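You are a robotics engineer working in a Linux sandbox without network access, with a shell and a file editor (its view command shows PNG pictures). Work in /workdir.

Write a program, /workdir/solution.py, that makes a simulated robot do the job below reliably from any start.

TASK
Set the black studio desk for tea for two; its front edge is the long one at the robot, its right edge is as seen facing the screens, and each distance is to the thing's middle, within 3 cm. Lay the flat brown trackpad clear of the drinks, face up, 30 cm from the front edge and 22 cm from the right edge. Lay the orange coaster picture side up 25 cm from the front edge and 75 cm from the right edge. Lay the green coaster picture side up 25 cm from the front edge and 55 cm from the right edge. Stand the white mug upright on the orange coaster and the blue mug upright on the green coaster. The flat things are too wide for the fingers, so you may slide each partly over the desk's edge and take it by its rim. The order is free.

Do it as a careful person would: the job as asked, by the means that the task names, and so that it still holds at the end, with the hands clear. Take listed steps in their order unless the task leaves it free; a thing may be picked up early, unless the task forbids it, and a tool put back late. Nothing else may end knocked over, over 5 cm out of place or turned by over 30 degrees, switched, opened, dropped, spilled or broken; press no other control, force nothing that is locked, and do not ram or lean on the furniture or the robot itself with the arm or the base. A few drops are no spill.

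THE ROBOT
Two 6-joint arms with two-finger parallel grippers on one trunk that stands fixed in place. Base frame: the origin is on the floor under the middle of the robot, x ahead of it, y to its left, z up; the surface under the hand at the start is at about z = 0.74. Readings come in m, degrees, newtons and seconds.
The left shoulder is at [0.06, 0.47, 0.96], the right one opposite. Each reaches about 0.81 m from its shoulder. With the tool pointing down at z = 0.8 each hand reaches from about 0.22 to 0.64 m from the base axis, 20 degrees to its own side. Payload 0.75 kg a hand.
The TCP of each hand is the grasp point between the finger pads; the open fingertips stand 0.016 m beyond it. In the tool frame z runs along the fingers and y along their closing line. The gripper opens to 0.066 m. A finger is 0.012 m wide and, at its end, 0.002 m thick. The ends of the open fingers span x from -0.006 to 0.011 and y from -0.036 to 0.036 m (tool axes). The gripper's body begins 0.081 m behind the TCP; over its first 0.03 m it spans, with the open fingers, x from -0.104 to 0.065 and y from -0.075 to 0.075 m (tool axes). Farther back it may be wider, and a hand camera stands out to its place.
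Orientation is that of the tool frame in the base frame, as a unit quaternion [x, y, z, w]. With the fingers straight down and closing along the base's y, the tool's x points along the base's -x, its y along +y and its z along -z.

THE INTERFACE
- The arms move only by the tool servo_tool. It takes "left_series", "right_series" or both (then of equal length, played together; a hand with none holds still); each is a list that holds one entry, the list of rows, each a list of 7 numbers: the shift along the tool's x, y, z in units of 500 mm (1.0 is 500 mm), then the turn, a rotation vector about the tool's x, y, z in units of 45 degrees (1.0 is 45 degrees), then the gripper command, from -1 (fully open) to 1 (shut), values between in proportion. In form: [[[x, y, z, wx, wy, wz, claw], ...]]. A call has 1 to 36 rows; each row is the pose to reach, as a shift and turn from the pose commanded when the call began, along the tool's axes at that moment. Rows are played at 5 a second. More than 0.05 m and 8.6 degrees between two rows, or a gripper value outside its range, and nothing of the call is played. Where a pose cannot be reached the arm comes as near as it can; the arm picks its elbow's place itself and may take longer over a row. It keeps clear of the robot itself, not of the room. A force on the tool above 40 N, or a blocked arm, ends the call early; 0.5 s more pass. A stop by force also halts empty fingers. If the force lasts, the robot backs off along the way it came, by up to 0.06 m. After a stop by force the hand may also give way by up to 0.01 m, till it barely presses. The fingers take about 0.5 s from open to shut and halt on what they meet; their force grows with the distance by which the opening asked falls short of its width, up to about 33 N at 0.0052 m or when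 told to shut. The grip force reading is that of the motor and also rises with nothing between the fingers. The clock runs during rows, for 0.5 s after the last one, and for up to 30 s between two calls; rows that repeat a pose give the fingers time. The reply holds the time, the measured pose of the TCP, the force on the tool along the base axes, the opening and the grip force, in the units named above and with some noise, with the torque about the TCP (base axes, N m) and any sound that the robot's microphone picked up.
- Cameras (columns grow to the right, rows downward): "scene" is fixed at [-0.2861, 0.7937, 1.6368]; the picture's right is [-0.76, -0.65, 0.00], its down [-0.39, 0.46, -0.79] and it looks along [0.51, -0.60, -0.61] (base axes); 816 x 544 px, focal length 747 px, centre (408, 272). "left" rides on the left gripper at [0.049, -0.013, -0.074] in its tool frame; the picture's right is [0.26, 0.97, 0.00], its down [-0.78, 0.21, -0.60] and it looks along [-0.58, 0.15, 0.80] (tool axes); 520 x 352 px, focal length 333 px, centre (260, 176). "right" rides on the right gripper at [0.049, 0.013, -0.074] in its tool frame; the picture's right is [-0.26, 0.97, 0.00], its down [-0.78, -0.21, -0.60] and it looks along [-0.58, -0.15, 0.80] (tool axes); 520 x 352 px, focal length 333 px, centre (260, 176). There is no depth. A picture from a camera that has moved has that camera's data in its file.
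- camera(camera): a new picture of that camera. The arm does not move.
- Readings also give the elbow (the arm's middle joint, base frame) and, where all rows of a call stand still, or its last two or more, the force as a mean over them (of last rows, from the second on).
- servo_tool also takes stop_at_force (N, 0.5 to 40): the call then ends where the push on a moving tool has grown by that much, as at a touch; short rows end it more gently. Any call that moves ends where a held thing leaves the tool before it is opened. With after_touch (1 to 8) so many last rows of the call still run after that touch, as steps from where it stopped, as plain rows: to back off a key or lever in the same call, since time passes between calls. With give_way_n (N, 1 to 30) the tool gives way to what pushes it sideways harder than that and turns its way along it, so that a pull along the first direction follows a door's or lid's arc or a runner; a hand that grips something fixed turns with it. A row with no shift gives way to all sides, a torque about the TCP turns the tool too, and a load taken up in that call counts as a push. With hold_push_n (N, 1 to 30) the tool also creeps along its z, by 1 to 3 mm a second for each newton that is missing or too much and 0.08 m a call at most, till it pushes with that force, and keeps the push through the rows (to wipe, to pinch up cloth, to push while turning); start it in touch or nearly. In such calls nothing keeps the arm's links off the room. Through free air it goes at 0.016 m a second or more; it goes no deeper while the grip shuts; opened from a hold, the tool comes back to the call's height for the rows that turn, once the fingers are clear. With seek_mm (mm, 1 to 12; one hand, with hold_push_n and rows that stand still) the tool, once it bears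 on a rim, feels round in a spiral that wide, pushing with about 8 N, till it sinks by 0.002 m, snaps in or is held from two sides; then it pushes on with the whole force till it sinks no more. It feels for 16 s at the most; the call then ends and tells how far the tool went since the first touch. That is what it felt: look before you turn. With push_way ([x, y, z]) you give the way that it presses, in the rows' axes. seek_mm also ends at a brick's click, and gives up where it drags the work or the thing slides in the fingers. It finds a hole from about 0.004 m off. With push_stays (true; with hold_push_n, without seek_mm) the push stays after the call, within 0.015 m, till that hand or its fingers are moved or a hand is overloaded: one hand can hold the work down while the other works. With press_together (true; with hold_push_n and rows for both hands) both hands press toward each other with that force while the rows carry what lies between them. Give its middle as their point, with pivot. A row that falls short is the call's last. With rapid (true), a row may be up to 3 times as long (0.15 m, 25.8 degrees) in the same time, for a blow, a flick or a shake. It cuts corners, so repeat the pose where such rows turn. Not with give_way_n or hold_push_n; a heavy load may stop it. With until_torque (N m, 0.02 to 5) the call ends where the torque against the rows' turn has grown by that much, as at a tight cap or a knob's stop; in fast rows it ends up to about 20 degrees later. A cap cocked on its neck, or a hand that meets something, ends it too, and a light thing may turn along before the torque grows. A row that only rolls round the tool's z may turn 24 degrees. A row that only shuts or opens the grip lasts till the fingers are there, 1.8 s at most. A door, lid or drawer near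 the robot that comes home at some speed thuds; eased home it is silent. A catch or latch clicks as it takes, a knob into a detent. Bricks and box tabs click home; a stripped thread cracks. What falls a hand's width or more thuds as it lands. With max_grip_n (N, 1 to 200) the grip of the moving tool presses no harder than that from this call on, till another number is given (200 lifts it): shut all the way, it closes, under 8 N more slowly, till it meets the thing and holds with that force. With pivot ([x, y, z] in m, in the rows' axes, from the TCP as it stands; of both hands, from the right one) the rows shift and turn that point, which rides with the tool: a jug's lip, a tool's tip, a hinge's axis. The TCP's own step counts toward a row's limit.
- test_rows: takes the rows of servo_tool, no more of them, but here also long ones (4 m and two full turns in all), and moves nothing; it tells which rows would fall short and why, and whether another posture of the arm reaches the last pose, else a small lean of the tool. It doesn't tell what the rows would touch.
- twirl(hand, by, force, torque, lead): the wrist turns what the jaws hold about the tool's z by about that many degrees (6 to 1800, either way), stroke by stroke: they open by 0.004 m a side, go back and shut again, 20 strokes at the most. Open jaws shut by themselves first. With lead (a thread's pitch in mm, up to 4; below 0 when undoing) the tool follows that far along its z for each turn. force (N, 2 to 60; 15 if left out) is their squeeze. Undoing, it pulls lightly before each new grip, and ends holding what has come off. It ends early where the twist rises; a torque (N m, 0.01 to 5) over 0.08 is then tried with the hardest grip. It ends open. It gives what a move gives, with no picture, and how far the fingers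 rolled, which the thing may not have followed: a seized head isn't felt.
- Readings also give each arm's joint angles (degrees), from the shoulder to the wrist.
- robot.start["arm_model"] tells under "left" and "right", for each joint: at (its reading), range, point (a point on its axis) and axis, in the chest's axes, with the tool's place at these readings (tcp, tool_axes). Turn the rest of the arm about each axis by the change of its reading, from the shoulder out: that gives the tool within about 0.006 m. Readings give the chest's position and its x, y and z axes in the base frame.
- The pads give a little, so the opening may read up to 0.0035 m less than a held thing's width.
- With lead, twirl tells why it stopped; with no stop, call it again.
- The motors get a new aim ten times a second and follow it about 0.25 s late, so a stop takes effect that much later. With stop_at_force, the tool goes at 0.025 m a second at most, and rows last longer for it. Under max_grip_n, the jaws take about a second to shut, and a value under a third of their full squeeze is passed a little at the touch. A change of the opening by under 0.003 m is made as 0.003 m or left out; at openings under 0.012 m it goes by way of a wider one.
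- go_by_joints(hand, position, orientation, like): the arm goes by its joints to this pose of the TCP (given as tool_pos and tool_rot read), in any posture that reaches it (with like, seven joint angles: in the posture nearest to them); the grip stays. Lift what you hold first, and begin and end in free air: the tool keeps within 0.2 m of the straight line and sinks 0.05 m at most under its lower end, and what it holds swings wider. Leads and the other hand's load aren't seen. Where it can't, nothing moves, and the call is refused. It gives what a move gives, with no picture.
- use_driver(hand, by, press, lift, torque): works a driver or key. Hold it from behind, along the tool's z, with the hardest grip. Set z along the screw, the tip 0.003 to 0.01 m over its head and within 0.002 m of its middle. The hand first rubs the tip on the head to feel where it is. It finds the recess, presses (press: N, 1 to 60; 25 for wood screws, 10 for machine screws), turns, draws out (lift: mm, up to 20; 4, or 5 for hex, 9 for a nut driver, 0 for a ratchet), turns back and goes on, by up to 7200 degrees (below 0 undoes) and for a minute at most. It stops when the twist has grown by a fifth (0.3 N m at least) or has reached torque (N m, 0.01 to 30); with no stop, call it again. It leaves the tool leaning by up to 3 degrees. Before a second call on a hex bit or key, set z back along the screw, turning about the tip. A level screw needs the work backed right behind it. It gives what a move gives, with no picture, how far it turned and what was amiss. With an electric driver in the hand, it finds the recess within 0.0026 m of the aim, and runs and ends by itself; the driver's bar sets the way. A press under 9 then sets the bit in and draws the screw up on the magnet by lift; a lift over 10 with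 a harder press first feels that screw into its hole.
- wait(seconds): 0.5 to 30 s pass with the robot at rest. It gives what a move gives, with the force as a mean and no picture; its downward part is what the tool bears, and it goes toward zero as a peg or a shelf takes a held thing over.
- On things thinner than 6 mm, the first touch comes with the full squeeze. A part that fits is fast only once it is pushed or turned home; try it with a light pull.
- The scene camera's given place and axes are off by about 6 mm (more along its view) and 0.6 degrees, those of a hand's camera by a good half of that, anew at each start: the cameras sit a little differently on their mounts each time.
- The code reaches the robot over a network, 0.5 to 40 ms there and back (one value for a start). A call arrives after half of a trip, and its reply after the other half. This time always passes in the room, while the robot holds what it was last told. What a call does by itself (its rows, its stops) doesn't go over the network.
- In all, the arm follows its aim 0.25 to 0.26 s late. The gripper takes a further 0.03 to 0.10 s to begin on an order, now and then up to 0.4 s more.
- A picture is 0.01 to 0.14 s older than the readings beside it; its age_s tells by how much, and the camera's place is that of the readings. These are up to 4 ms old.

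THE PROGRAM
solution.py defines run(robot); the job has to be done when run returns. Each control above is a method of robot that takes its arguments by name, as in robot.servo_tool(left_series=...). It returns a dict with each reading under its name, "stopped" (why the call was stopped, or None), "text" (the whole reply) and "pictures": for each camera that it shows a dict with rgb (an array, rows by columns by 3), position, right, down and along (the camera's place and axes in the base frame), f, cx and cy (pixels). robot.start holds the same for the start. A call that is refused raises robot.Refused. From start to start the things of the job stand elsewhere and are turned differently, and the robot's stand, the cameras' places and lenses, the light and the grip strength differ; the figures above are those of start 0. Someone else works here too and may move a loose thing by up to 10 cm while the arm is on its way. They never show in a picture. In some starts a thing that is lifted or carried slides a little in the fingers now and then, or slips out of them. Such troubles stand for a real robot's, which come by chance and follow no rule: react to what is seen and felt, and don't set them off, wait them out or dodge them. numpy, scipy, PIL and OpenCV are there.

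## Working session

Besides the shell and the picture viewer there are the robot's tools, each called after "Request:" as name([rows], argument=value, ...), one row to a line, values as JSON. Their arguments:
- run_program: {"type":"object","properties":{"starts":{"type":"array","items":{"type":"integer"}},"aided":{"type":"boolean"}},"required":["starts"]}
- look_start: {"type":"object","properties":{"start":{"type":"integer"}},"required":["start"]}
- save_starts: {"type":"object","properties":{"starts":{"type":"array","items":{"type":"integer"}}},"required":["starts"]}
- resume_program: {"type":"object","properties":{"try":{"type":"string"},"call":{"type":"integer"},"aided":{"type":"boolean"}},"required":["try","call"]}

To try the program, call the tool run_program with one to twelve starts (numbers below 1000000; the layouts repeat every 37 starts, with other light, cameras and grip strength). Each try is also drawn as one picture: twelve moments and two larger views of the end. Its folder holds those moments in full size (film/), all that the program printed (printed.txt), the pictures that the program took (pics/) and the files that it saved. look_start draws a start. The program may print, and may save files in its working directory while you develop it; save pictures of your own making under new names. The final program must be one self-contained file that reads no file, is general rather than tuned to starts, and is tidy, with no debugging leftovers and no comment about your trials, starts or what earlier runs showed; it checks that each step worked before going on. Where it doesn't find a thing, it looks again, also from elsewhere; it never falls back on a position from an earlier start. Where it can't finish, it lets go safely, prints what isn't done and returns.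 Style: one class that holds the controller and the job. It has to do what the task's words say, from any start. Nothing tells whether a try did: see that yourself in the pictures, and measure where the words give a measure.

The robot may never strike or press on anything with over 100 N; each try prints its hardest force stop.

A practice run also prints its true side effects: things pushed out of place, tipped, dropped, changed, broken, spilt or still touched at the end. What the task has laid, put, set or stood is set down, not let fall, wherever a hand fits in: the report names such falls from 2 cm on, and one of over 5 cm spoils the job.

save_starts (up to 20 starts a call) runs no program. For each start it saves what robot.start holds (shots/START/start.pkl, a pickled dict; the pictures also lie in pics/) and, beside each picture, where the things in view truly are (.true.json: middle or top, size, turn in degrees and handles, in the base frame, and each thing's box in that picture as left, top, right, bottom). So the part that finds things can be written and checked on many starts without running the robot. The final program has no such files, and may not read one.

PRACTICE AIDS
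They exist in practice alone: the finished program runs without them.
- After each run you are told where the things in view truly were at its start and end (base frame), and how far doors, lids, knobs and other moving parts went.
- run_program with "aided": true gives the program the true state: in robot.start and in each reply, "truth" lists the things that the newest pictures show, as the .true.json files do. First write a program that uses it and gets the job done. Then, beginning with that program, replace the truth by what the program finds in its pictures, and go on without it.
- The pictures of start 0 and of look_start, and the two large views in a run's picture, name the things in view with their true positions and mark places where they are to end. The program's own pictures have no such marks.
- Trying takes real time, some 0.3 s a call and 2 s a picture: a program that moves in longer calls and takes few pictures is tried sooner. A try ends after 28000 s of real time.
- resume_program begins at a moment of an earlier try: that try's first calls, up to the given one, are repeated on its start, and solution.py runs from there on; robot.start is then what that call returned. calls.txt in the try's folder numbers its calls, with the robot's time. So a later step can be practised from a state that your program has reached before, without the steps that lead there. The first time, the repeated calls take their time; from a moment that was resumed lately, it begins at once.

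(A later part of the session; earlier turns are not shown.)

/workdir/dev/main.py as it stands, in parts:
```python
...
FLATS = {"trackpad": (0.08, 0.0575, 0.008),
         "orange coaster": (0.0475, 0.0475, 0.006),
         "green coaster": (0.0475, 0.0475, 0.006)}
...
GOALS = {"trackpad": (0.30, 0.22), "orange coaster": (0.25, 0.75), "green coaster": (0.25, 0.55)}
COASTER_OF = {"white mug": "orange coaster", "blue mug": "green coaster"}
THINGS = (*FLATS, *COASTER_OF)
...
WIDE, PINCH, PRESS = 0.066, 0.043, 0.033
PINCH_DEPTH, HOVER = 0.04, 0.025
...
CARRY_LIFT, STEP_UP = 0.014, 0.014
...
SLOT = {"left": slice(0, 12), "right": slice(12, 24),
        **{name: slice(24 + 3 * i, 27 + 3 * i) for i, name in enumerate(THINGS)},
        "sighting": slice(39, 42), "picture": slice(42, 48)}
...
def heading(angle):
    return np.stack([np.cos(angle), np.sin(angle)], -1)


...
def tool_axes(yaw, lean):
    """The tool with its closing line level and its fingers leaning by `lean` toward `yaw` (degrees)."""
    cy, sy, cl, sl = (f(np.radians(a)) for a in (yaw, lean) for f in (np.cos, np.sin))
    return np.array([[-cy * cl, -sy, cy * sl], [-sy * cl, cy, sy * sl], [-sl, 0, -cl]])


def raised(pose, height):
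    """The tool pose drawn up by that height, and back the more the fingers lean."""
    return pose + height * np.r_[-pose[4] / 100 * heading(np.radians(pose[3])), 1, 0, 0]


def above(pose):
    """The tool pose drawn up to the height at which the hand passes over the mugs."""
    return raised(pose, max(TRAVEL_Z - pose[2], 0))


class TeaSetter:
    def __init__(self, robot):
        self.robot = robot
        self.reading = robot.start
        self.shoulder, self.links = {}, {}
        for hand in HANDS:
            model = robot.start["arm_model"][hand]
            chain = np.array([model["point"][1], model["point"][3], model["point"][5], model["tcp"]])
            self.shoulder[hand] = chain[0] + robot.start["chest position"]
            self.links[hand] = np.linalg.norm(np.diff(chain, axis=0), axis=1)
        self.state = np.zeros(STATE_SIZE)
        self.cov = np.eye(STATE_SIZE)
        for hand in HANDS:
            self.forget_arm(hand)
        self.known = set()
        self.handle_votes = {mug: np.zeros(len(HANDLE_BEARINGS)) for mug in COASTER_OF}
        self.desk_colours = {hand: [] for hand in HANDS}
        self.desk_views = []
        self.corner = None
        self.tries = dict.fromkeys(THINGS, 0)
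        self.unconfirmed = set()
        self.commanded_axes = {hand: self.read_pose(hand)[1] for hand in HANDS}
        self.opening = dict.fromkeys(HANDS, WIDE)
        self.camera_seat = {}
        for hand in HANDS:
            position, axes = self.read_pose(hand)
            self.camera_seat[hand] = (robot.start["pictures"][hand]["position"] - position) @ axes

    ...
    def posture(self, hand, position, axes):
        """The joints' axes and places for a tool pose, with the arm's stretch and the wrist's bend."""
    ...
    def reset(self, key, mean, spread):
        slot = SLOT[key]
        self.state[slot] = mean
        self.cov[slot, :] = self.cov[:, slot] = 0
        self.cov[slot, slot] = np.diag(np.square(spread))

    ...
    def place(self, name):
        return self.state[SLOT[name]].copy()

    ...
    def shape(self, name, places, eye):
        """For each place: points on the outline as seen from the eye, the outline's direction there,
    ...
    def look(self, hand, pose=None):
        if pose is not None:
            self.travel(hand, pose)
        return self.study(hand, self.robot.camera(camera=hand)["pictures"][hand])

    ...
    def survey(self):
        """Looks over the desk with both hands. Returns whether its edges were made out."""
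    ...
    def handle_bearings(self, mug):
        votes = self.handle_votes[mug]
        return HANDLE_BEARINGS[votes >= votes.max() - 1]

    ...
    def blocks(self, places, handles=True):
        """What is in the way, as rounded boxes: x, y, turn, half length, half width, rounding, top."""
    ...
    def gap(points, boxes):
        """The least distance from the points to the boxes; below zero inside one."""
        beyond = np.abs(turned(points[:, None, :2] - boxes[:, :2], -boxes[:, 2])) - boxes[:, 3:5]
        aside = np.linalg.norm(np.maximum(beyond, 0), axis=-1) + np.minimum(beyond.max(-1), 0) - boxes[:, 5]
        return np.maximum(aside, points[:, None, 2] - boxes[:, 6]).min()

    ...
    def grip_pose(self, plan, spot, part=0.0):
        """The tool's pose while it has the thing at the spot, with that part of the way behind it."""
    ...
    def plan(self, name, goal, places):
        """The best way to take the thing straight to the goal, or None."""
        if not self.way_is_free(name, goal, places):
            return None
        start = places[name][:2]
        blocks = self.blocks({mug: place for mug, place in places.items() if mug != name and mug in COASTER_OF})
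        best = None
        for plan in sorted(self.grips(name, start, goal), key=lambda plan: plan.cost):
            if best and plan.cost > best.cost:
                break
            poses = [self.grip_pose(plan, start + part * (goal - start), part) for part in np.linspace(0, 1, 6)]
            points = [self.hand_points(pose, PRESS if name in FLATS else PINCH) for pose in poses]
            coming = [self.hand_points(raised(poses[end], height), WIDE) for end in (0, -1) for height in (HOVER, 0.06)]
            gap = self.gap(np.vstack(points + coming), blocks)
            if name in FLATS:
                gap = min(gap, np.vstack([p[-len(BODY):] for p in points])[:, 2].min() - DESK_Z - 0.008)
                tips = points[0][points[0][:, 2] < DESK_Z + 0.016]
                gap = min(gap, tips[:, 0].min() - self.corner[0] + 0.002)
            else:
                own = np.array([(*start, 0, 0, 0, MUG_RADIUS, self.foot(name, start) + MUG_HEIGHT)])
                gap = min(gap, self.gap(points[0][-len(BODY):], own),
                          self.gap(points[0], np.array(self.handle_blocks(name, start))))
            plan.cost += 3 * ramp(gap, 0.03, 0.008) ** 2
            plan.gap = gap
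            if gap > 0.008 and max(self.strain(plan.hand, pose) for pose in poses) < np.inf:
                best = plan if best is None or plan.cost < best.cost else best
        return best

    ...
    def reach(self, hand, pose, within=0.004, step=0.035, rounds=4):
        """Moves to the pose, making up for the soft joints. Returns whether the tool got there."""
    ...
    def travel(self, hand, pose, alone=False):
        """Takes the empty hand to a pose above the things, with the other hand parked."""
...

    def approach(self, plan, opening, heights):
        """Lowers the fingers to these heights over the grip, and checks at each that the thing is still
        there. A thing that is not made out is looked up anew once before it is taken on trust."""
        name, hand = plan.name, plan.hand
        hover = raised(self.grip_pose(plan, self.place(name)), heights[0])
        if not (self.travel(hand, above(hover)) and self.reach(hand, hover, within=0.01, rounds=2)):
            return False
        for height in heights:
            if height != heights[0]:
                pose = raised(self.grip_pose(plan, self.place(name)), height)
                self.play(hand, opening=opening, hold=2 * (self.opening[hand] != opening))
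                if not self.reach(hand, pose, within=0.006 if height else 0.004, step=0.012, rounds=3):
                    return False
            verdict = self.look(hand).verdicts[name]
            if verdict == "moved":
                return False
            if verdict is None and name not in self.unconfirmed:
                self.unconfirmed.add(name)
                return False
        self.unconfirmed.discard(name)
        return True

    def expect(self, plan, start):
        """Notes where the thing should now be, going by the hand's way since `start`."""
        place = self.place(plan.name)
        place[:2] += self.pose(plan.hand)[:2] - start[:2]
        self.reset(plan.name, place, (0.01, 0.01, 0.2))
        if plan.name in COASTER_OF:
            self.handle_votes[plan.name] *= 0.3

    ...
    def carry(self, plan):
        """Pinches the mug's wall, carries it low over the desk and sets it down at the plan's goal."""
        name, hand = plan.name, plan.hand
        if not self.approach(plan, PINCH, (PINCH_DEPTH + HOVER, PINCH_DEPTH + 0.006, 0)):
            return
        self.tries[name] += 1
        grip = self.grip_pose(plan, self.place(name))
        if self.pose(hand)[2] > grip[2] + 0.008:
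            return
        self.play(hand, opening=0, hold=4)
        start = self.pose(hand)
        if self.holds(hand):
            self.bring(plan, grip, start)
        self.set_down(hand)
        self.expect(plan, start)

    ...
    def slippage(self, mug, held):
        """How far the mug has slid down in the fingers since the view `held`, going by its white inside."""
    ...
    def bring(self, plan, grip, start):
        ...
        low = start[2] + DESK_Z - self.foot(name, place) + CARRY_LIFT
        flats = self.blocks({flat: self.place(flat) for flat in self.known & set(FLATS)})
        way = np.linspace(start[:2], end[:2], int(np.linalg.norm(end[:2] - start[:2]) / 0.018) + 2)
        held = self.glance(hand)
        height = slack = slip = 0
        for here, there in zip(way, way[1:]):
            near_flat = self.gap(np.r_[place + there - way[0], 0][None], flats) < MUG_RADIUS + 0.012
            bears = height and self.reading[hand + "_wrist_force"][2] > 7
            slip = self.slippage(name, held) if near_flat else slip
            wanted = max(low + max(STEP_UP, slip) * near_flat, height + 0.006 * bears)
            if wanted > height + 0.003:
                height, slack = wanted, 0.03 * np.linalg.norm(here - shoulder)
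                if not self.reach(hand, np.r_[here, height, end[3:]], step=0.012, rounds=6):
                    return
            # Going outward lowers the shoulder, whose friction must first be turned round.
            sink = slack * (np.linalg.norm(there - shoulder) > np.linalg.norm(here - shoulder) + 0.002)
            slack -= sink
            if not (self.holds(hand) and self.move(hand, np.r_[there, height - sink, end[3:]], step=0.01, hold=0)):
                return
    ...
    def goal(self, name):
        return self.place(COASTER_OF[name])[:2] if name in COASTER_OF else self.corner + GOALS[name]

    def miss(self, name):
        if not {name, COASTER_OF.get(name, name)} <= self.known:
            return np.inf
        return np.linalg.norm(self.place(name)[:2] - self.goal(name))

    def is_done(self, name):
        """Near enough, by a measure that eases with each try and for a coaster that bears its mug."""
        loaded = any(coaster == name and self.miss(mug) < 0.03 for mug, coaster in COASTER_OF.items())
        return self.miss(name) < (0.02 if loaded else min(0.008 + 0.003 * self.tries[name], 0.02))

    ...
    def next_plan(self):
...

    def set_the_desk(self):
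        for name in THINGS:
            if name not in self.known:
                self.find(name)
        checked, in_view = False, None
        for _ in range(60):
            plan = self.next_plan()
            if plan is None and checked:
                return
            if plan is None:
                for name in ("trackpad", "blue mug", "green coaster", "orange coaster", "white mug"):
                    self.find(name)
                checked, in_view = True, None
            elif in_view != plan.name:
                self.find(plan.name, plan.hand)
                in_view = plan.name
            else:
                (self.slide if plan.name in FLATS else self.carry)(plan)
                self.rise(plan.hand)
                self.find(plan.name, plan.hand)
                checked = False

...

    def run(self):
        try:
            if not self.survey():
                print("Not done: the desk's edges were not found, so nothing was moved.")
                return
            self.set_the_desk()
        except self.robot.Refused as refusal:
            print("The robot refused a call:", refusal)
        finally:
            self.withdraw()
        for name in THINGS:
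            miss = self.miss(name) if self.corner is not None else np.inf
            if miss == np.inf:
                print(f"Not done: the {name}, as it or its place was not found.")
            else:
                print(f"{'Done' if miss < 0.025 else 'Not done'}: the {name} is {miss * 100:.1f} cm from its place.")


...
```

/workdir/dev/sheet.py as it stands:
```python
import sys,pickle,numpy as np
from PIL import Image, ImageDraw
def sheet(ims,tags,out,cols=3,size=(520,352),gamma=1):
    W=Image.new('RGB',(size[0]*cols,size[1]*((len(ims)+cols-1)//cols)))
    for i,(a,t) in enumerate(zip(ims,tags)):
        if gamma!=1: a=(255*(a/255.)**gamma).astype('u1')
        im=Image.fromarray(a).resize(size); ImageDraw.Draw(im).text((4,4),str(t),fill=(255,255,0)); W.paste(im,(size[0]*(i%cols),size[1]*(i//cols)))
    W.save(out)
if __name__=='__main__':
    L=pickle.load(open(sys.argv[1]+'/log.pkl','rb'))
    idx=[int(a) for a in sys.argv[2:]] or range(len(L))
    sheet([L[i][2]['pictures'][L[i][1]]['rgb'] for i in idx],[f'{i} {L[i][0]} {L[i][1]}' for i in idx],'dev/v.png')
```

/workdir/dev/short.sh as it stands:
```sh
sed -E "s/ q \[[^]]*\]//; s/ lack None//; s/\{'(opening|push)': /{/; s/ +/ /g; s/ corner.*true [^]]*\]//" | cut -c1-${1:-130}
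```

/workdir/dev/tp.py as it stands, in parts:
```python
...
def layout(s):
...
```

Request:
run_program(starts=[1,61,69], aided=true)

```text
start 1: the program ran to its end; ended at 251 s after 188 calls; force stops 0; side effects: none; picture: runs/014_start1/film.png
truly, at the start (base frame, m): trackpad middle [0.372, -0.27, 0.744], turned -93.0 degrees; studio desk top top [0.605, 0.09, 0.74], turned -90.0 degrees; printed coaster middle [0.361, 0.151, 0.743], turned -61.0 degrees; printed coaster middle [0.321, -0.001, 0.743], turned 38.0 degrees; mug middle [0.538, 0.476, 0.787], turned -89.0 degrees; mug middle [0.551, -0.165, 0.787], turned 98.0 degrees; stream music knob middle [0.352, 0.36, 0.779], turned to 135.0 degrees (shut 0.0, open 270.0); stream alerts knob middle [0.302, 0.36, 0.779], turned to 135.0 degrees (shut 0.0, open 270.0); stream voice knob middle [0.352, 0.41, 0.779], turned to 0.0 degrees (shut 0.0, open 270.0); stream game knob middle [0.302, 0.41, 0.779], turned to 135.0 degrees (shut 0.0, open 270.0); stream break button middle [0.32, 0.472, 0.773], slid to -0.0 (shut 0.0, open 0.003); stream outro button middle [0.289, 0.472, 0.773], slid to -0.0 (shut 0.0, open 0.003); stream controller middle [0.322, 0.465, 0.755], turned -90.0 degrees; mixer main fader middle [0.71, 0.315, 0.85], slid to -0.0 (shut 0.0, open 0.06); stream screen button middle [0.32, 0.508, 0.773], slid to -0.0 (shut 0.0, open 0.003); stream camera button middle [0.32, 0.544, 0.773], slid to -0.0 (shut 0.0, open 0.003)
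truly, at the end (base frame, m): trackpad middle [0.556, -0.329, 0.744], turned -92.0 degrees; studio desk top top [0.605, 0.09, 0.74], turned -90.0 degrees; printed coaster middle [0.497, 0.197, 0.743], turned -61.0 degrees; printed coaster middle [0.5, -0.003, 0.743], turned 39.0 degrees; mug middle [0.491, 0.178, 0.793], turned -93.0 degrees; mug middle [0.489, 0.021, 0.793], turned 110.0 degrees; stream alerts knob middle [0.302, 0.36, 0.779], turned to 135.0 degrees (shut 0.0, open 270.0); stream game knob middle [0.302, 0.41, 0.779], turned to 135.0 degrees (shut 0.0, open 270.0); stream music knob middle [0.352, 0.36, 0.779], turned to 135.0 degrees (shut 0.0, open 270.0); stream voice knob middle [0.352, 0.41, 0.779], turned to 0.0 degrees (shut 0.0, open 270.0); stream outro button middle [0.289, 0.472, 0.773], slid to -0.0 (shut 0.0, open 0.003); stream break button middle [0.32, 0.472, 0.773], slid to -0.0 (shut 0.0, open 0.003); stream intro button middle [0.289, 0.508, 0.773], slid to -0.0 (shut 0.0, open 0.003); stream controller middle [0.322, 0.465, 0.755], turned -90.0 degrees; stream screen button middle [0.32, 0.508, 0.773], slid to -0.0 (shut 0.0, open 0.003); stream clip button middle [0.289, 0.544, 0.773], slid to -0.0 (shut 0.0, open 0.003)
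truly, parts that move: stream music knob turns from 0 (shut) to 270 (open) degrees: 135 at the start, 135 to 135 on the way, 135 at the end; stream alerts knob turns from 0 (shut) to 270 (open) degrees: 135 at the start, 135 to 135 on the way, 135 at the end; stream voice knob turns from 0 (shut) to 270 (open) degrees: 0 at the start, 0 to 0 on the way, 0 at the end; stream game knob turns from 0 (shut) to 270 (open) degrees: 135 at the start, 135 to 135 on the way, 135 at the end; stream break button slides from 0 (shut) to 3 (open) mm: -0 at the start, -0 to -0 on the way, -0 at the end; stream outro button slides from 0 (shut) to 3 (open) mm: -0 at the start, -0 to -0 on the way, -0 at the end; mixer main fader slides from 0 (shut) to 60 (open) mm: -0 at the start, -0 to -0 on the way, -0 at the end; stream screen button slides from 0 (shut) to 3 (open) mm: -0 at the start, -0 to -0 on the way, -0 at the end
Done: the trackpad is 0.7 cm from its place.
Done: the orange coaster is 0.4 cm from its place.
Done: the green coaster is 0.4 cm from its place.
Done: the white mug is 0.3 cm from its place.
Done: the blue mug is 0.8 cm from its place.

start 61: the program ran to its end; ended at 231 s after 170 calls; force stops 0; side effects: none; picture: runs/014_start61/film.png
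truly, at the start (base frame, m): trackpad middle [0.304, -0.29, 0.744], turned -93.0 degrees; studio desk top top [0.605, 0.09, 0.74], turned -90.0 degrees; printed coaster middle [0.372, 0.147, 0.743], turned 179.0 degrees; printed coaster middle [0.376, -0.003, 0.743], turned 177.0 degrees; mug middle [0.544, 0.321, 0.787], turned 88.0 degrees; mug middle [0.473, -0.145, 0.787], turned 1.0 degrees; stream alerts knob middle [0.302, 0.36, 0.779], turned to 135.0 degrees (shut 0.0, open 270.0); stream music knob middle [0.352, 0.36, 0.779], turned to 135.0 degrees (shut 0.0, open 270.0); stream game knob middle [0.302, 0.41, 0.779], turned to 135.0 degrees (shut 0.0, open 270.0); stream voice knob middle [0.352, 0.41, 0.779], turned to 0.0 degrees (shut 0.0, open 270.0); backup drive plug middle [0.75, -0.148, 0.79], turned 82.0 degrees; enter key middle [0.722, -0.06, 0.753], slid to -0.0 (shut 0.0, open 0.003); stream break button middle [0.32, 0.472, 0.773], slid to -0.0 (shut 0.0, open 0.003); stream outro button middle [0.289, 0.472, 0.773], slid to -0.0 (shut 0.0, open 0.003); stream controller middle [0.322, 0.465, 0.755], turned -90.0 degrees; typing key solidus middle [0.711, 0.003, 0.753], slid to -0.0 (shut 0.0, open 0.002)
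truly, at the end (base frame, m): trackpad middle [0.55, -0.328, 0.744], turned -93.0 degrees; studio desk top top [0.605, 0.09, 0.74], turned -90.0 degrees; printed coaster middle [0.503, 0.195, 0.743], turned 179.0 degrees; printed coaster middle [0.503, 0.002, 0.743], turned 177.0 degrees; mug middle [0.5, 0.212, 0.793], turned 83.0 degrees; mug middle [0.519, 0.008, 0.793], turned -2.0 degrees; stream alerts knob middle [0.302, 0.36, 0.779], turned to 135.0 degrees (shut 0.0, open 270.0); stream game knob middle [0.302, 0.41, 0.779], turned to 135.0 degrees (shut 0.0, open 270.0); stream music knob middle [0.352, 0.36, 0.779], turned to 135.0 degrees (shut 0.0, open 270.0); stream voice knob middle [0.352, 0.41, 0.779], turned to 0.0 degrees (shut 0.0, open 270.0); stream outro button middle [0.289, 0.472, 0.773], slid to -0.0 (shut 0.0, open 0.003); stream break button middle [0.32, 0.472, 0.773], slid to -0.0 (shut 0.0, open 0.003); stream intro button middle [0.289, 0.508, 0.773], slid to -0.0 (shut 0.0, open 0.003); stream controller middle [0.322, 0.465, 0.755], turned -90.0 degrees; stream screen button middle [0.32, 0.508, 0.773], slid to -0.0 (shut 0.0, open 0.003)
truly, parts that move: stream alerts knob turns from 0 (shut) to 270 (open) degrees: 135 at the start, 135 to 135 on the way, 135 at the end; stream music knob turns from 0 (shut) to 270 (open) degrees: 135 at the start, 135 to 135 on the way, 135 at the end; stream game knob turns from 0 (shut) to 270 (open) degrees: 135 at the start, 135 to 135 on the way, 135 at the end; stream voice knob turns from 0 (shut) to 270 (open) degrees: 0 at the start, 0 to 0 on the way, 0 at the end; enter key slides from 0 (shut) to 3 (open) mm: -0 at the start, -0 to -0 on the way, -0 at the end; stream break button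 slides from 0 (shut) to 3 (open) mm: -0 at the start, -0 to -0 on the way, -0 at the end; stream outro button slides from 0 (shut) to 3 (open) mm: -0 at the start, -0 to -0 on the way, -0 at the end; typing key solidus slides from 0 (shut) to 2 (open) mm: -0 at the start, -0 to -0 on the way, -0 at the end
Done: the trackpad is 0.6 cm from its place.
Done: the orange coaster is 0.2 cm from its place.
Done: the green coaster is 0.5 cm from its place.
Done: the white mug is 0.3 cm from its place.
Done: the blue mug is 0.7 cm from its place.

start 69: the program ran to its end; ended at 281 s after 221 calls; force stops 0; side effects: none; picture: runs/014_start69/film.png
truly, at the start (base frame, m): trackpad middle [0.389, -0.282, 0.744], turned -93.0 degrees; studio desk top top [0.655, 0.09, 0.74], turned -90.0 degrees; printed coaster middle [0.368, 0.133, 0.743], turned 168.0 degrees; printed coaster middle [0.422, 0.005, 0.743], turned -99.0 degrees; mug middle [0.53, 0.49, 0.787], turned 40.0 degrees; mug middle [0.595, -0.173, 0.787], turned 10.0 degrees; stream alerts knob middle [0.352, 0.36, 0.779], turned to 135.0 degrees (shut 0.0, open 270.0); stream music knob middle [0.402, 0.36, 0.779], turned to 135.0 degrees (shut 0.0, open 270.0); stream game knob middle [0.352, 0.41, 0.779], turned to 135.0 degrees (shut 0.0, open 270.0); stream voice knob middle [0.402, 0.41, 0.779], turned to 0.0 degrees (shut 0.0, open 270.0); stream break button middle [0.37, 0.472, 0.773], slid to -0.0 (shut 0.0, open 0.003); stream outro button middle [0.339, 0.472, 0.773], slid to -0.0 (shut 0.0, open 0.003); stream controller middle [0.372, 0.465, 0.755], turned -90.0 degrees; stream screen button middle [0.37, 0.508, 0.773], slid to -0.0 (shut 0.0, open 0.003);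 stream intro button middle [0.339, 0.508, 0.773], slid to -0.0 (shut 0.0, open 0.003); stream camera button middle [0.37, 0.544, 0.773], slid to -0.0 (shut 0.0, open 0.003)
truly, at the end (base frame, m): trackpad middle [0.603, -0.33, 0.744], turned -91.0 degrees; studio desk top top [0.655, 0.09, 0.74], turned -90.0 degrees; printed coaster middle [0.554, 0.203, 0.743], turned 168.0 degrees; printed coaster middle [0.548, -0.004, 0.743], turned -99.0 degrees; mug middle [0.565, 0.215, 0.793], turned 38.0 degrees; mug middle [0.571, 0.009, 0.793], turned 16.0 degrees; stream alerts knob middle [0.352, 0.36, 0.779], turned to 135.0 degrees (shut 0.0, open 270.0); stream game knob middle [0.352, 0.41, 0.779], turned to 135.0 degrees (shut 0.0, open 270.0); stream outro button middle [0.339, 0.472, 0.773], slid to -0.0 (shut 0.0, open 0.003); stream music knob middle [0.402, 0.36, 0.779], turned to 135.0 degrees (shut 0.0, open 270.0); stream voice knob middle [0.402, 0.41, 0.779], turned to 0.0 degrees (shut 0.0, open 270.0); stream break button middle [0.37, 0.472, 0.773], slid to -0.0 (shut 0.0, open 0.003); stream intro button middle [0.339, 0.508, 0.773], slid to -0.0 (shut 0.0, open 0.003); stream controller middle [0.372, 0.465, 0.755], turned -90.0 degrees; stream screen button middle [0.37, 0.508, 0.773], slid to -0.0 (shut 0.0, open 0.003); stream clip button middle [0.339, 0.544, 0.773], slid to -0.0 (shut 0.0, open 0.003)
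truly, parts that move: stream alerts knob turns from 0 (shut) to 270 (open) degrees: 135 at the start, 135 to 135 on the way, 135 at the end; stream music knob turns from 0 (shut) to 270 (open) degrees: 135 at the start, 135 to 135 on the way, 135 at the end; stream game knob turns from 0 (shut) to 270 (open) degrees: 135 at the start, 135 to 135 on the way, 135 at the end; stream voice knob turns from 0 (shut) to 270 (open) degrees: 0 at the start, 0 to 0 on the way, 0 at the end; stream break button slides from 0 (shut) to 3 (open) mm: -0 at the start, -0 to -0 on the way, -0 at the end; stream outro button slides from 0 (shut) to 3 (open) mm: -0 at the start, -0 to -0 on the way, -0 at the end; stream screen button slides from 0 (shut) to 3 (open) mm: -0 at the start, -0 to -0 on the way, -0 at the end; stream intro button slides from 0 (shut) to 3 (open) mm: -0 at the start, -0 to -0 on the way, -0 at the end
Done: the trackpad is 0.4 cm from its place.
Done: the orange coaster is 0.4 cm from its place.
Done: the green coaster is 0.4 cm from its place.
Done: the white mug is 0.3 cm from its place.
Done: the blue mug is 1.2 cm from its place.
```

```bash
cd /workdir && python3 dev/carry.py runs/014_*; for r in 1 61 69; do echo == $r; awk '/^PLAN/{n=1; printf "\nP %s %s %s: ", $2, $7, $8 $9 $10} n&&/^look/{sub(/^look [0-9]+ t[0-9]+ . /,""); gsub(/ +/," "); split($0,a,"]"); split(a[1],b," "); s=$0; sub(/^[^|]*/,"",s); printf "{%s%s} ", b[length(b)-2], substr(s,1,26)} /slip/{printf "S%s ", $2}' runs/014_start$r/trace.txt | cut -c1-330; done
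```

```text
014_start1: ol0F25 gl5F22 gl0F27 wl5(top 27 slip 6 tilt 4 F23) br20(top 14 slip 12 tilt 7 F31) tr0F27
014_start61: ol0F22 gl10F21 wl0(top 28 slip 4 tilt 3 F17) br(nogrip) br25(top 34 slip 2 tilt 4 F27) tr0F27
014_start69: ol0F21 gl10F28 wl(nogrip) wl5(top 33 slip 3 tilt 2 F21) br30(top 26 slip 2 tilt 6 F33) br35(top 28 slip 3 tilt 7 F38) tr0F15 tr0F25
== 1

P orange leans (0,0)off: {788| ora t 32/32 c0.8 s0 [4 1} {771| ora t 23/23 c0.8 s0 [4 1} {947| ora t 64/64 c0.8 s0 [2 0} {950| blu t 11/12 c0.6 s0 [ 0 } 
P green leans (5,25)off: {786} {960| blu t 12/15 c0.5 s0 [ 0 } 
P green leans (0,25)off: {785| gre t 27/27 c0.6 s0 [1 0} {766| gre t 19/19 c0.7 s0 [1 0} {941| blu t 33/40 c0.6 s0 [ 0 } {955| whi t 64/64 c0.8 s0 [ 3 } 
P white leans (5,5)off: {882| whi t 40/40 c0.9 s0 [ 4 } {858| whi t 43/43 c0.9 s0 [ 4 } {811| whi t 30/35 c1.0 s0 [ 4 } S0 S0 S0 S0 S0 S0 S0 {956| whi t 64/64 c0.8 s0 [ 1 } {940| blu t 59/64 c0.8 s0 [-3 } 
P blue leans (20,20)off: {881| blu t 23/34 c0.6 s0 [-3 } {858| blu t 35/36 c0.9 s0 [-3 } {813| blu t 21/21 c0.9 s0 [-3 } S12 S6 S12 S6 S6 S6 S6 {949| blu t 62/64 c0.7 s0 [-4 } {951| tra t 61/61 c0.9 s0 [-4 } 
P trackpad (0, 0)off[-0.: {794| tra t 20/20 c0.7 s0 [-3 } {772| tra t 14/15 c0.7 s1 [-4 } {949| tra t 56/56 c0.9 s2 [-4 } {941| tra t 54/54 c0.9 s1 [-3 } {940| blu t 60/64 c0.7 s0 [-4 } {941| blu t 62/64 c0.7 s0 [-4 } {947| whi t 63/64 c0.8 s0 [-1 } {938| whi t 63/64 c0.8 s0 [-1 } 
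== 61

P orange leans (0,0)off: {792| gre t 45/45 c0.6 s0 [-3 } {771| ora t 17/19 c0.8 s0 [-2 } {946| whi t 24/24 c0.9 s0 [-1 } {954| blu t 44/46 c0.9 s0 [ 0 } 
P green leans (10,25)off: {798| gre t 31/35 c0.6 s0 [-3 } {768| gre t 26/29 c0.6 s0 [-3 } {945| gre t 53/64 c0.6 s0 [-4 } {948| whi t 64/64 c0.9 s0 [-3 } 
P white leans (0,0)off: {879| whi t 29/33 c0.7 s0 [-3 } {857| whi t 33/38 c0.8 s0 [-3 } {812| whi t 27/31 c0.9 s0 [-3 } S0 S0 S0 S0 S0 S0 S0 {944| whi t 63/64 c0.9 s0 [-3 } {942| blu t 62/64 c0.9 s0 [-1 } 
P blue leans (25,25)off: {884| blu m 32/33 c1.0 s0 [-1 } {957| blu t 64/64 c0.9 s0 [-1 } 
P blue leans (25,25)off: {885| blu t 13/14 c0.0 s0 [ 0 } {862| blu t 15/16 c0.0 s0 [-1 } {814| blu t 15/16 c0.9 s0 [-1 } S0 S0 S2 S0 S2 S2 {944| blu t 60/64 c0.9 s0 [-3 } {954| tra t 56/57 c0.8 s0 [-2 } 
P trackpad (0, 0)off[-0.: {788| tra t 23/23 c0.6 s0 [-2 } {772| tra t 14/14 c0.5 s0 [-1 } {950| tra t 61/61 c0.9 s2 [0 1} {944| tra t 54/54 c0.9 s2 [0 1} {941| blu t 61/64 c0.9 s0 [-2 } {924| blu t 58/64 c1.0 s0 [-2 } {943| whi t 61/64 c1.0 s0 [-3 } {952| whi t 62/64 c0.9 s0 [-3 } 
== 69

P orange leans (0,10)off: {790| gre t 25/25 c0.6 s0 [1 2} {771| ora t 18/18 c0.7 s0 [1 0} {963| ora t 64/64 c0.8 s0 [ 1 } {936| blu t 20/21 c1.0 s0 [ 5 } 
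P green leans (10,30)off: {794| gre t 27/32 c0.6 s0 [2 1} {773| gre t 23/23 c0.5 s1 [3 0} {947| blu t 39/48 c0.6 s0 [ 5 } {944| whi t 63/64 c0.9 s0 [ 1 } 
P white leans (10,10)off: {878} {943| whi m 53/54 c0.8 s0 [ 1 } 
P white leans (5,5)off: {876| whi t 16/18 c0.6 s0 [ 1 } {859| whi t 14/15 c0.6 s0 [ 1 } {812| whi t 22/22 c0.9 s0 [ 0 } S0 S2 S0 S0 S0 S0 S0 {947| whi t 63/64 c0.9 s0 [4 0} {943| blu t 52/64 c0.9 s1 [ 3 } 
P blue leans (30,30)off: {889| blu t 13/13 c0.0 s0 [ 3 } {862| blu t 12/14 c0.0 s0 [3 0} {816| blu t 13/18 c0.7 s0 [ 3 } S0 S0 S0 S0 S0 S0 {948| blu t 58/64 c1.0 s1 [ 2 } 
P blue leans (35,35)off: {894| blu t 19/20 c0.0 s0 [2 0} {874| blu t 27/27 c0.0 s0 [ 1 } {830| blu t 15/15 c0.9 s0 [ 1 } S0 S2 {948| blu t 57/64 c1.0 s0 [ 2 } {950| tra t 54/54 c0.9 s0 [ 0 } 
P trackpad (0, 20)off[-0.: {785| tra t 15/16 c0.9 s0 [ 0 } {775} {946| tra t 53/53 c0.9 s0 [ 0 } 
P trackpad (0, 20)off[-0.: {794| tra t 18/18 c0.9 s0 [ 1 } {774} {956| tra t 55/55 c1.0 s1 [ 0 } {940| tra t 53/53 c0.9 s1 [ 0 } {944| blu t 59/64 c1.0 s0 [ 2 } {946| blu t 63/64 c0.9 s0 [ 2 } {943| whi t 63/64 c0.9 s0 [ 2 } {941| whi t 63/64 c0.9 s0 [ 1 } 
```

```bash
cd /workdir && awk '/^PLAN blue/{n++} n>=1' runs/014_start1/trace.txt | dev/short.sh 120 | sed -n 9,38p; python3 dev/rp.py 014_start69,28t,31t 014_start1,11g,18w,23b 014_start69,22b > /dev/null; grep -nE "^look (11|2[6-9]|3[01]) " runs/014_start69/trace.txt | cut -c1-120
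```

```text
 mv r [ 516 -174 813 84 20] lack [-1 -2 0] F [4 2 5] w 0.043 [ 554 -184] (98.0, 0, 0.74) 
look 25 t166 r [ 516 -174 813 84 20] | blu t 21/21 c0.9 s0 [-3 -2]
 mv r {0} [ 516 -174 812 84 20] F [-2 -2 4] w 0.0048 [ 553 -179] (105.0, 7, 0.737) 
 mv r [ 513 -174 812 84 20] lack [ 3 1 14] F [ 4 1 -3] w 0.0048 [ 549 -180] (105.0, 6, 0.737) 
 mv r [ 509 -174 817 84 20] lack [6 0 9] F [-10 -4 -8] w 0.0048 [ 546 -180] (105.0, 4, 0.741) 
 mv r [ 514 -172 827 83 20] lack [ 1 -2 -1] F [-11 -4 -9] w 0.0046 [ 551 -177] (105.0, 4, 0.752) 
 mv r [ 513 -158 823 83 20] lack [ -3 0 -13] F [-18 -11 1] w 0.0046 [ 550 -163] (105.0, 5, 0.748) 
 mv r [ 505 -141 825 84 20] lack [ 0 -1 1] F [-15 -10 1] w 0.0055 [ 541 -147] (104.0, 2, 0.747) 
 mv r [ 499 -125 827 84 20] lack [ 0 -1 -1] F [-18 -12 -1] w 0.0046 [ 534 -131] (110.0, 1, 0.741) 
 mv r [ 492 -109 826 84 20] lack [ 2 -1 0] F [-18 -13 0] w 0.0046 [ 527 -115] (110.0, 1, 0.74) 
 slip 12
 mv r [ 492 -109 830 84 20] lack [ 2 -1 10] F [-14 -9 -5] w 0.0046 [ 527 -115] (110.0, 1, 0.743) 
 mv r [ 494 -107 837 84 20] lack [ 0 -2 2] F [-11 -7 -7] w 0.0046 [ 528 -113] (110.0, 2, 0.75) 
 mv r [490 -95 833 83 20] lack [ -2 1 -10] F [-18 -13 -1] w 0.0046 [ 526 -100] (110.0, 1, 0.746) 
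 slip 6
 mv r [485 -76 839 84 20] lack [-2 -2 1] F [-20 -15 -2] w 0.0046 [521 -82] (110.0, 1, 0.753) 
 slip 12
 mv r [476 -62 840 84 20] lack [1 0 0] F [-19 -16 -2] w 0.0046 [512 -67] (110.0, 1, 0.754) 
 slip 6
 mv r [471 -46 840 84 20] lack [0 0 0] F [-20 -18 -2] w 0.0046 [507 -51] (110.0, 1, 0.754) 
 slip 6
 mv r [465 -28 839 84 20] lack [ 1 -1 1] F [-20 -18 -3] w 0.0046 [501 -34] (110.0, 1, 0.753) 
 slip 6
 mv r [461 -15 839 84 20] lack [0 1 1] F [-20 -20 -2] w 0.0046 [497 -20] (110.0, 1, 0.753) 
 slip 6
 mv r [455 2 840 84 20] lack [ 0 0 -1] F [-21 -22 -3] w 0.0046 [491 -2] (110.0, 1, 0.754) 
 mv r [456 6 830 83 20] lack [-1 -4 -6] F [-19 -19 4] w 0.0046 [493 1] (110.0, 0, 0.746) 
 mv r [457 8 829 84 20] lack [-2 -6 -5] F [13 15 10] w 0.0048 [494 3] (110.0, 1, 0.745) 
 mv r {4} [457 8 829 84 20] F [7 7 7] w 0.0048 [494 3] (110.0, 1, 0.745) 
 mv r {4} [457 8 829 84 20] F [10 10 8] w 0.0048 [494 3] (110.0, 1, 0.745) 
24:look 11 t66 l [338  56 936 -52  -5] | blu t 20/21 c1.0 s0 [ 5 -1] | gre t 64/64 c0.6 s0 [3 0] | ora t 17/17 c0.8 s0 [
137:look 26 t189 r [409 -48 948  28  15] | blu t 58/64 c1.0 s1 [ 2 -1] | gre t 42/42 c0.5 s0 [-2 -2]
141:look 27 t193 r [522   7 894  58  35] | blu t 19/20 c0.0 s0 [2 0] | whi t 31/35 c0.7 s0 [ 2 -1] | ora t 37/37 c0.9 s1
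144:look 28 t195 r [526   9 874  58  35] | blu t 27/27 c0.0 s0 [ 1 -1] | (ora 22/37 c0.6 s1 )
147:look 29 t197 r [532  25 830  58  35] | blu t 15/15 c0.9 s0 [ 1 -1]
163:look 30 t219 r [407 -49 948  28  15] | blu t 57/64 c1.0 s0 [ 2 -2] | gre t 41/41 c0.5 s0 [-1 -4]
164:look 31 t222 r [ 300 -249  950    0   -5] | tra t 54/54 c0.9 s0 [ 0 -1]
```

```bash
cd /workdir && python3 - <<'E'
s=open('dev/main.py').read()
a=s.index('    def approach(self, plan, opening, heights):'); b=s.index('    def expect(self, plan, start):')
s=s[:a]+'''    def is_there(self, plan):
        """Looks whether the thing is still where the hand is going. If it is not made out, that counts
        as a no only once: it is then looked up anew from above."""
        verdict = self.look(plan.hand).verdicts[plan.name]
        if verdict is None and plan.name not in self.doubted:
            self.doubted.add(plan.name)
            return False
        return verdict != "moved"

    def approach(self, plan, opening, heights):
        """Lowers the fingers through these heights over the grip, with a look before each step."""
        name, hand = plan.name, plan.hand
        hover = raised(self.grip_pose(plan, self.place(name)), heights[0])
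        if not (self.travel(hand, above(hover)) and self.reach(hand, hover, within=0.01, rounds=2)):
            return False
        for height in heights[1:]:
            if not self.is_there(plan):
                return False
            self.opening[hand] = opening
            pose = raised(self.grip_pose(plan, self.place(name)), height)
            if not self.reach(hand, pose, within=0.006 if height else 0.004, step=0.012, rounds=3):
                return False
        return True

'''+s[b:]
s=s.replace("self.unconfirmed = set()","self.doubted = set()")
s=s.replace('''        self.reset(plan.name, place, (0.01, 0.01, 0.2))
''','''        self.reset(plan.name, place, (0.01, 0.01, 0.2))
        self.doubted.discard(plan.name)
''')
s=s.replace('''        if not self.approach(plan, PINCH, (PINCH_DEPTH + HOVER, PINCH_DEPTH + 0.006, 0)):
''','''        if not (self.approach(plan, PINCH, (PINCH_DEPTH + HOVER, PINCH_DEPTH + 0.006, 0)) and self.is_there(plan)):
''')
s=s.replace('''            slip = self.slippage(name, held) if near_flat else slip
            wanted = max(low + max(STEP_UP, slip) * near_flat, height + 0.006 * bears)
''','''            slip = max(slip, self.slippage(name, held)) if near_flat else slip
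            wanted = max(low + (STEP_UP + slip / 2) * near_flat, height + 0.006 * bears)
''')
s=s.replace('''        return self.place(COASTER_OF[name])[:2] if name in COASTER_OF else self.corner + GOALS[name]
''','''        """Where the thing is to end. A mug's axis goes a little off centre, to balance its handle."""
        if name in FLATS:
            return self.corner + GOALS[name]
        return self.place(COASTER_OF[name])[:2] - 0.003 * heading(self.handle_bearings(name)).mean(0)
''')
open('dev/main.py','w').write(s)
E
cat dev/tp.py; nproc; python3 - <<'E'
import glob,re,numpy as np
# displacement of things seen in the traces before they were touched
for d in sorted(glob.glob('/workdir/runs/01[1-4]_*')):
    cur=None;first=None;n=0
    for l in open(d+'/trace.txt'):
        if l.startswith('PLAN'): cur=l.split()[1];first=None;n=0;done=False
        elif l.startswith('   mv') and cur:
            if '{' in l: cur=None;continue
            m=re.search(r'q \[[^\]]*\] \[([^\]]*)\]',l)
            if m:
                p=np.array(m[1].split(),float)
                if first is None: first=p
                last=p
                if np.linalg.norm(last-first)>10: res=(d[-11:],cur,last-first); print(res) if n and np.allclose(last,prev) and not done else None; done=done or (n and np.allclose(last,prev)); n+=1
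                prev=p
E
```

```text
import sys,pickle,json,time,numpy as np
sys.path.insert(0,'dev')
from types import SimpleNamespace
import main as S
np.set_printoptions(suppress=True,linewidth=200,precision=3)
def layout(s):
    T=[]
    for c in('scene','left','right'): T+=json.load(open(f'shots/{s}/pics/000_{c}.true.json'))['things']
    d=[t for t in T if 'desk' in t['name']][0]['top']; corner=np.array([d[0]-.355,d[1]-.64]); out={}
    for t in T:
        if t['name'] in('trackpad','printed coaster','mug'):
            c=np.array(t['centre'][:2]);a=np.radians(t['yaw']);v=c[1]-corner[1]
            if t['name']=='mug': out['white mug' if v>.65 else 'blue mug']=np.r_[c-.019*S.heading(a),a]
            elif t['name']=='trackpad': out['trackpad']=np.r_[c,a]
            else: out['orange coaster' if v>.63 else 'green coaster']=np.r_[c,a]
    return corner,out
def sim(s,edit=None):
    st=pickle.load(open(f'shots/{s}/start.pkl','rb')); corner,T=layout(s)
    c=S.TeaSetter(SimpleNamespace(start=st)); c.corner=corner; c.locate_desk=lambda:99
    if edit: edit(c,T)
    for n,p in T.items():
        c.reset(n,p,[.001]*3); c.known.add(n)
        if n in S.COASTER_OF: c.handle_votes[n]=-np.abs((S.HANDLE_BEARINGS-p[2]+np.pi)%(2*np.pi)-np.pi)*4
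    out=[]
    for k in range(12):
        p=c.next_plan()
        if not p: break
        vp=c.viewpoints(np.r_[c.place(p.name)[:2],.76],p.name,p.hand)
        aside=np.linalg.norm(p.goal-c.goal(p.name))>.001
        out.append(f"{p.name[0]}{'*' if aside else ''}{p.hand[0].upper()} {p.yaw:.0f} {p.leans[0]}/{p.leans[1]} g{p.gap*1e3:.0f} c{p.cost:.1f}"+('' if vp and vp[0][0]==p.hand else ' v!'))
        c.state[S.SLOT[p.name]][:2]=p.goal
    return out,[n for n in T if not c.is_done(n)],len(T)
if __name__=='__main__':
    for s in range(37):
        t=time.time(); out,left,n=sim(s); print(s,' | '.join(out),left or '',n if n<5 else '','%.0fs'%(time.time()-t))
2
('012_start42', 'orange', array([ 77., -42.]))
('012_start44', 'green', array([-70.,  -6.]))
('012_start50', 'green', array([ -6., -54.]))
('012_start53', 'blue', array([-75.,  13.]))
('013_start55', 'orange', array([ 65., -39.]))
('013_start56', 'orange', array([70., -2.]))
('013_start69', 'orange', array([68., 36.]))
('/014_start1', 'green', array([45., 60.]))
('014_start69', 'white', array([-27., -75.]))
```

```bash
cd /workdir && cat > dev/ts.py <<'E'
"""planner stress: one thing is displaced when it is first gone for"""
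import sys,pickle,time,numpy as np
sys.path.insert(0,'dev')
from types import SimpleNamespace
import main as S
from tp import layout
def sim(k):
    rng=np.random.default_rng(k); s=k%37
    st=pickle.load(open(f'shots/{s}/start.pkl','rb')); corner,T=layout(s)
    c=S.TeaSetter(SimpleNamespace(start=st)); c.corner=corner; c.locate_desk=lambda:99
    for n,p in T.items():
        c.reset(n,p,[.001]*3); c.known.add(n)
        if n in S.COASTER_OF: c.handle_votes[n]=-np.abs((S.HANDLE_BEARINGS-p[2]+np.pi)%(2*np.pi)-np.pi)*4
    victim=S.THINGS[rng.integers(5)]; out=[]; where=None
    for _ in range(14):
        p=c.next_plan()
        if not p: break
        if p.name==victim and where is None:
            places={n:c.place(n) for n in c.known}
            for _ in range(100):
                to=places[victim][:2]+rng.uniform(.05,.1)*S.heading(rng.uniform(0,6.283))
                others={n:q for n,q in places.items() if n!=victim}
                if victim in S.FLATS: o=c.shape(victim,np.r_[to,places[victim][2]][None],None).rim[0]*(1,1,0)
                else: o=np.c_[to+np.vstack([.039*S.heading(S.HANDLE_BEARINGS),.075*S.heading(places[victim][2:])]),np.zeros(37)]
                if o[:,0].min()>corner[0]+.002 and c.gap(o,c.blocks(others,handles=victim not in S.FLATS))>.003: break
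            c.state[S.SLOT[victim]][:2]=to; where=(to-corner).round(2); out.append('!'); continue
        aside=np.linalg.norm(p.goal-c.goal(p.name))>.001
        out.append(f"{p.name[0]}{'*' if aside else ''}{p.hand[0].upper()}")
        c.state[S.SLOT[p.name]][:2]=p.goal
    return s,corner.round(2),victim,where,' '.join(out),[n for n in T if not c.is_done(n)]
if __name__=='__main__':
    ks=range(*map(int,sys.argv[1].split(':'))) if ':' in sys.argv[1] else map(int,sys.argv[1:])
    for k in ks:
        t=time.time(); r=sim(k); print('FAIL' if r[-1] else 'ok',k,*r,'%.0fs'%(time.time()-t),flush=True)
E
export OMP_NUM_THREADS=1 OPENBLAS_NUM_THREADS=1; (timeout 560 python3 dev/ts.py 0:300:2 > dev/ts0.txt 2>&1 &); timeout 560 python3 dev/ts.py 1:300:2 > dev/ts1.txt 2>&1; sleep 5; cat dev/ts0.txt dev/ts1.txt | grep -c ^ok; cat dev/ts0.txt dev/ts1.txt | grep -c '\*'; cat dev/ts0.txt dev/ts1.txt | grep -v ^ok
```

```text
296
18
```

```bash
cd /workdir && cat > dev/fs.py <<'E'
import sys,re,glob,pickle,numpy as np
sys.path.insert(0,'dev'); import main as S
from types import SimpleNamespace
c=S.TeaSetter(SimpleNamespace(start=pickle.load(open('shots/0/start.pkl','rb'))))
R=[]
for d in sorted(sum((glob.glob(a) for a in sys.argv[1:]),[])):
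    for l in open(d+'/trace.txt'):
        m=re.match(r'   mv (.) (\{.*\})? ?\[([^\]]*)\] lack .* F \[([^\]]*)\] w (\S+)',l)
        if m:
            p=np.array(m[3].split(),float);F=np.array(m[4].split(),float);h='left' if m[1]=='l' else 'right'
            R.append((c.posture(h,p[:3]/1e3,S.tool_axes(*p[3:])).stretch,np.linalg.norm(F),d[5:],h[0],p,F,float(m[5])))
s=np.array([r[0] for r in R]);F=np.array([r[1] for r in R])
for a in np.arange(.44,.6,.01):
    k=(s>=a)&(s<a+.01)
    if k.any(): print('%.2f n%d p90 %.0f max %.0f'%(a,k.sum(),np.percentile(F[k],90),F[k].max()))
seen=set()
for i in np.argsort(-F)[:40]:
    if R[i][2] not in seen: seen.add(R[i][2]); print('%.3f %.0f'%R[i][:2],*R[i][2:])
print(c.links)
E
python3 dev/fs.py 'runs/01[1-4]_*'
```

```text
0.44 n84 p90 18 max 23
0.45 n62 p90 17 max 19
0.46 n59 p90 18 max 20
0.47 n127 p90 20 max 24
0.48 n162 p90 21 max 25
0.49 n191 p90 22 max 27
0.50 n190 p90 23 max 28
0.51 n196 p90 23 max 27
0.52 n300 p90 24 max 30
0.53 n285 p90 25 max 29
0.54 n220 p90 27 max 32
0.55 n175 p90 29 max 35
0.56 n192 p90 29 max 39
0.57 n72 p90 29 max 36
0.58 n1 p90 27 max 27
0.565 39 013_start69 r [528.  17. 835.  58.  35.] [27. 26. -9.] 0.0073
0.567 38 014_start69 r [527.  21. 839.  58.  35.] [27. 26. -8.] 0.0046
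0.566 36 013_start61 r [514. -37. 832.   5.  25.] [23. 26. -8.] 0.004
0.576 36 011_start47 r [475.  47. 857.  73.  30.] [-24. -26.  -3.] 0.0065
0.570 35 011_start35 r [ 655. -106.  829.   28.   40.] [29. 18. -8.] 0.0056
0.575 34 012_start52 r [458.  72. 840.  58.  30.] [-20. -27.  -2.] 0.0074
0.572 32 012_start39 r [517. -34. 841.  24.  20.] [-22. -23.  -2.] 0.004
0.547 32 013_start65 r [572. -62. 851.  53.  35.] [26. 16. -8.] 0.0078
0.556 32 012_start44 l [549.   5. 813. -51.  37.] [ 23. -21.  -5.] 0.0329
0.567 31 013_start62 r [573. -74. 843.  34.  25.] [-24. -19.  -2.] 0.0064
0.564 31 014_start1 r [455.   2. 840.  84.  20.] [-21. -22.  -3.] 0.0046
0.564 31 011_start1 r [455.   3. 841.  83.  20.] [-21. -22.  -3.] 0.0043
0.555 30 013_start66 r [579. -71. 873.  33.  32.] [24. 18. -2.] 0.0435
0.530 30 013_start55 l [589. 299. 837.   8.  10.] [28. -8. -7.] 0.005
{'left': array([0.30591433, 0.29995333, 0.19971808]), 'right': array([0.30585724, 0.30005729, 0.19971447])}
```

```bash
cd /workdir && python3 - <<'E'
s=open('dev/main.py').read()
s=s.replace("            plan.gap = gap\n","")
a=s.index('    def run(self):'); 
s=s[:a]+'''    def report(self):
        for name in THINGS:
            miss = self.miss(name)
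            if miss == np.inf:
                print(f"Not done: the {name}, as it or its place was not found.")
            else:
                print(f"{'Done' if miss < 0.025 else 'Not done'}: the {name} is {miss * 100:.1f} cm from its place.")

    def run(self):
        for stage in (self.set_the_desk, self.withdraw):
            try:
                stage()
            except (self.robot.Refused, np.linalg.LinAlgError) as trouble:
                print("Broken off:", trouble)
        self.report()


def run(robot):
    TeaSetter(robot).run()
'''
s=s.replace('''    def set_the_desk(self):
        for name in THINGS:
''','''    def set_the_desk(self):
        """Moves one thing after another, looking at it before and after, and at all of them in the end."""
        if not self.survey():
            self.corner = None
            print("The desk's edges were not found, so nothing was moved.")
            return
        for name in THINGS:
''')
s=s.replace('''        if not {name, COASTER_OF.get(name, name)} <= self.known:
''','''        if self.corner is None or not {name, COASTER_OF.get(name, name)} <= self.known:
''')
open('dev/main.py','w').write(s)
E
sed -i 's/ g{p.gap\*1e3:.0f}//' dev/tp.py; awk 'length>120{print FILENAME": "FNR": "$0}' dev/main.py; python3 -m pyflakes dev/main.py 2>&1 | head
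```

```text
dev/main.py: 444:         same = name in self.known and shift @ np.linalg.solve(rows @ best.cov @ rows.T + np.diag(slack ** 2), shift) < 14
dev/main.py: 939:                     or np.linalg.norm(self.pose(hand)[:3] - target[:3]) < 0.003 or not self.move(hand, target, step=0.008)):
python3.13: No module named pyflakes
```

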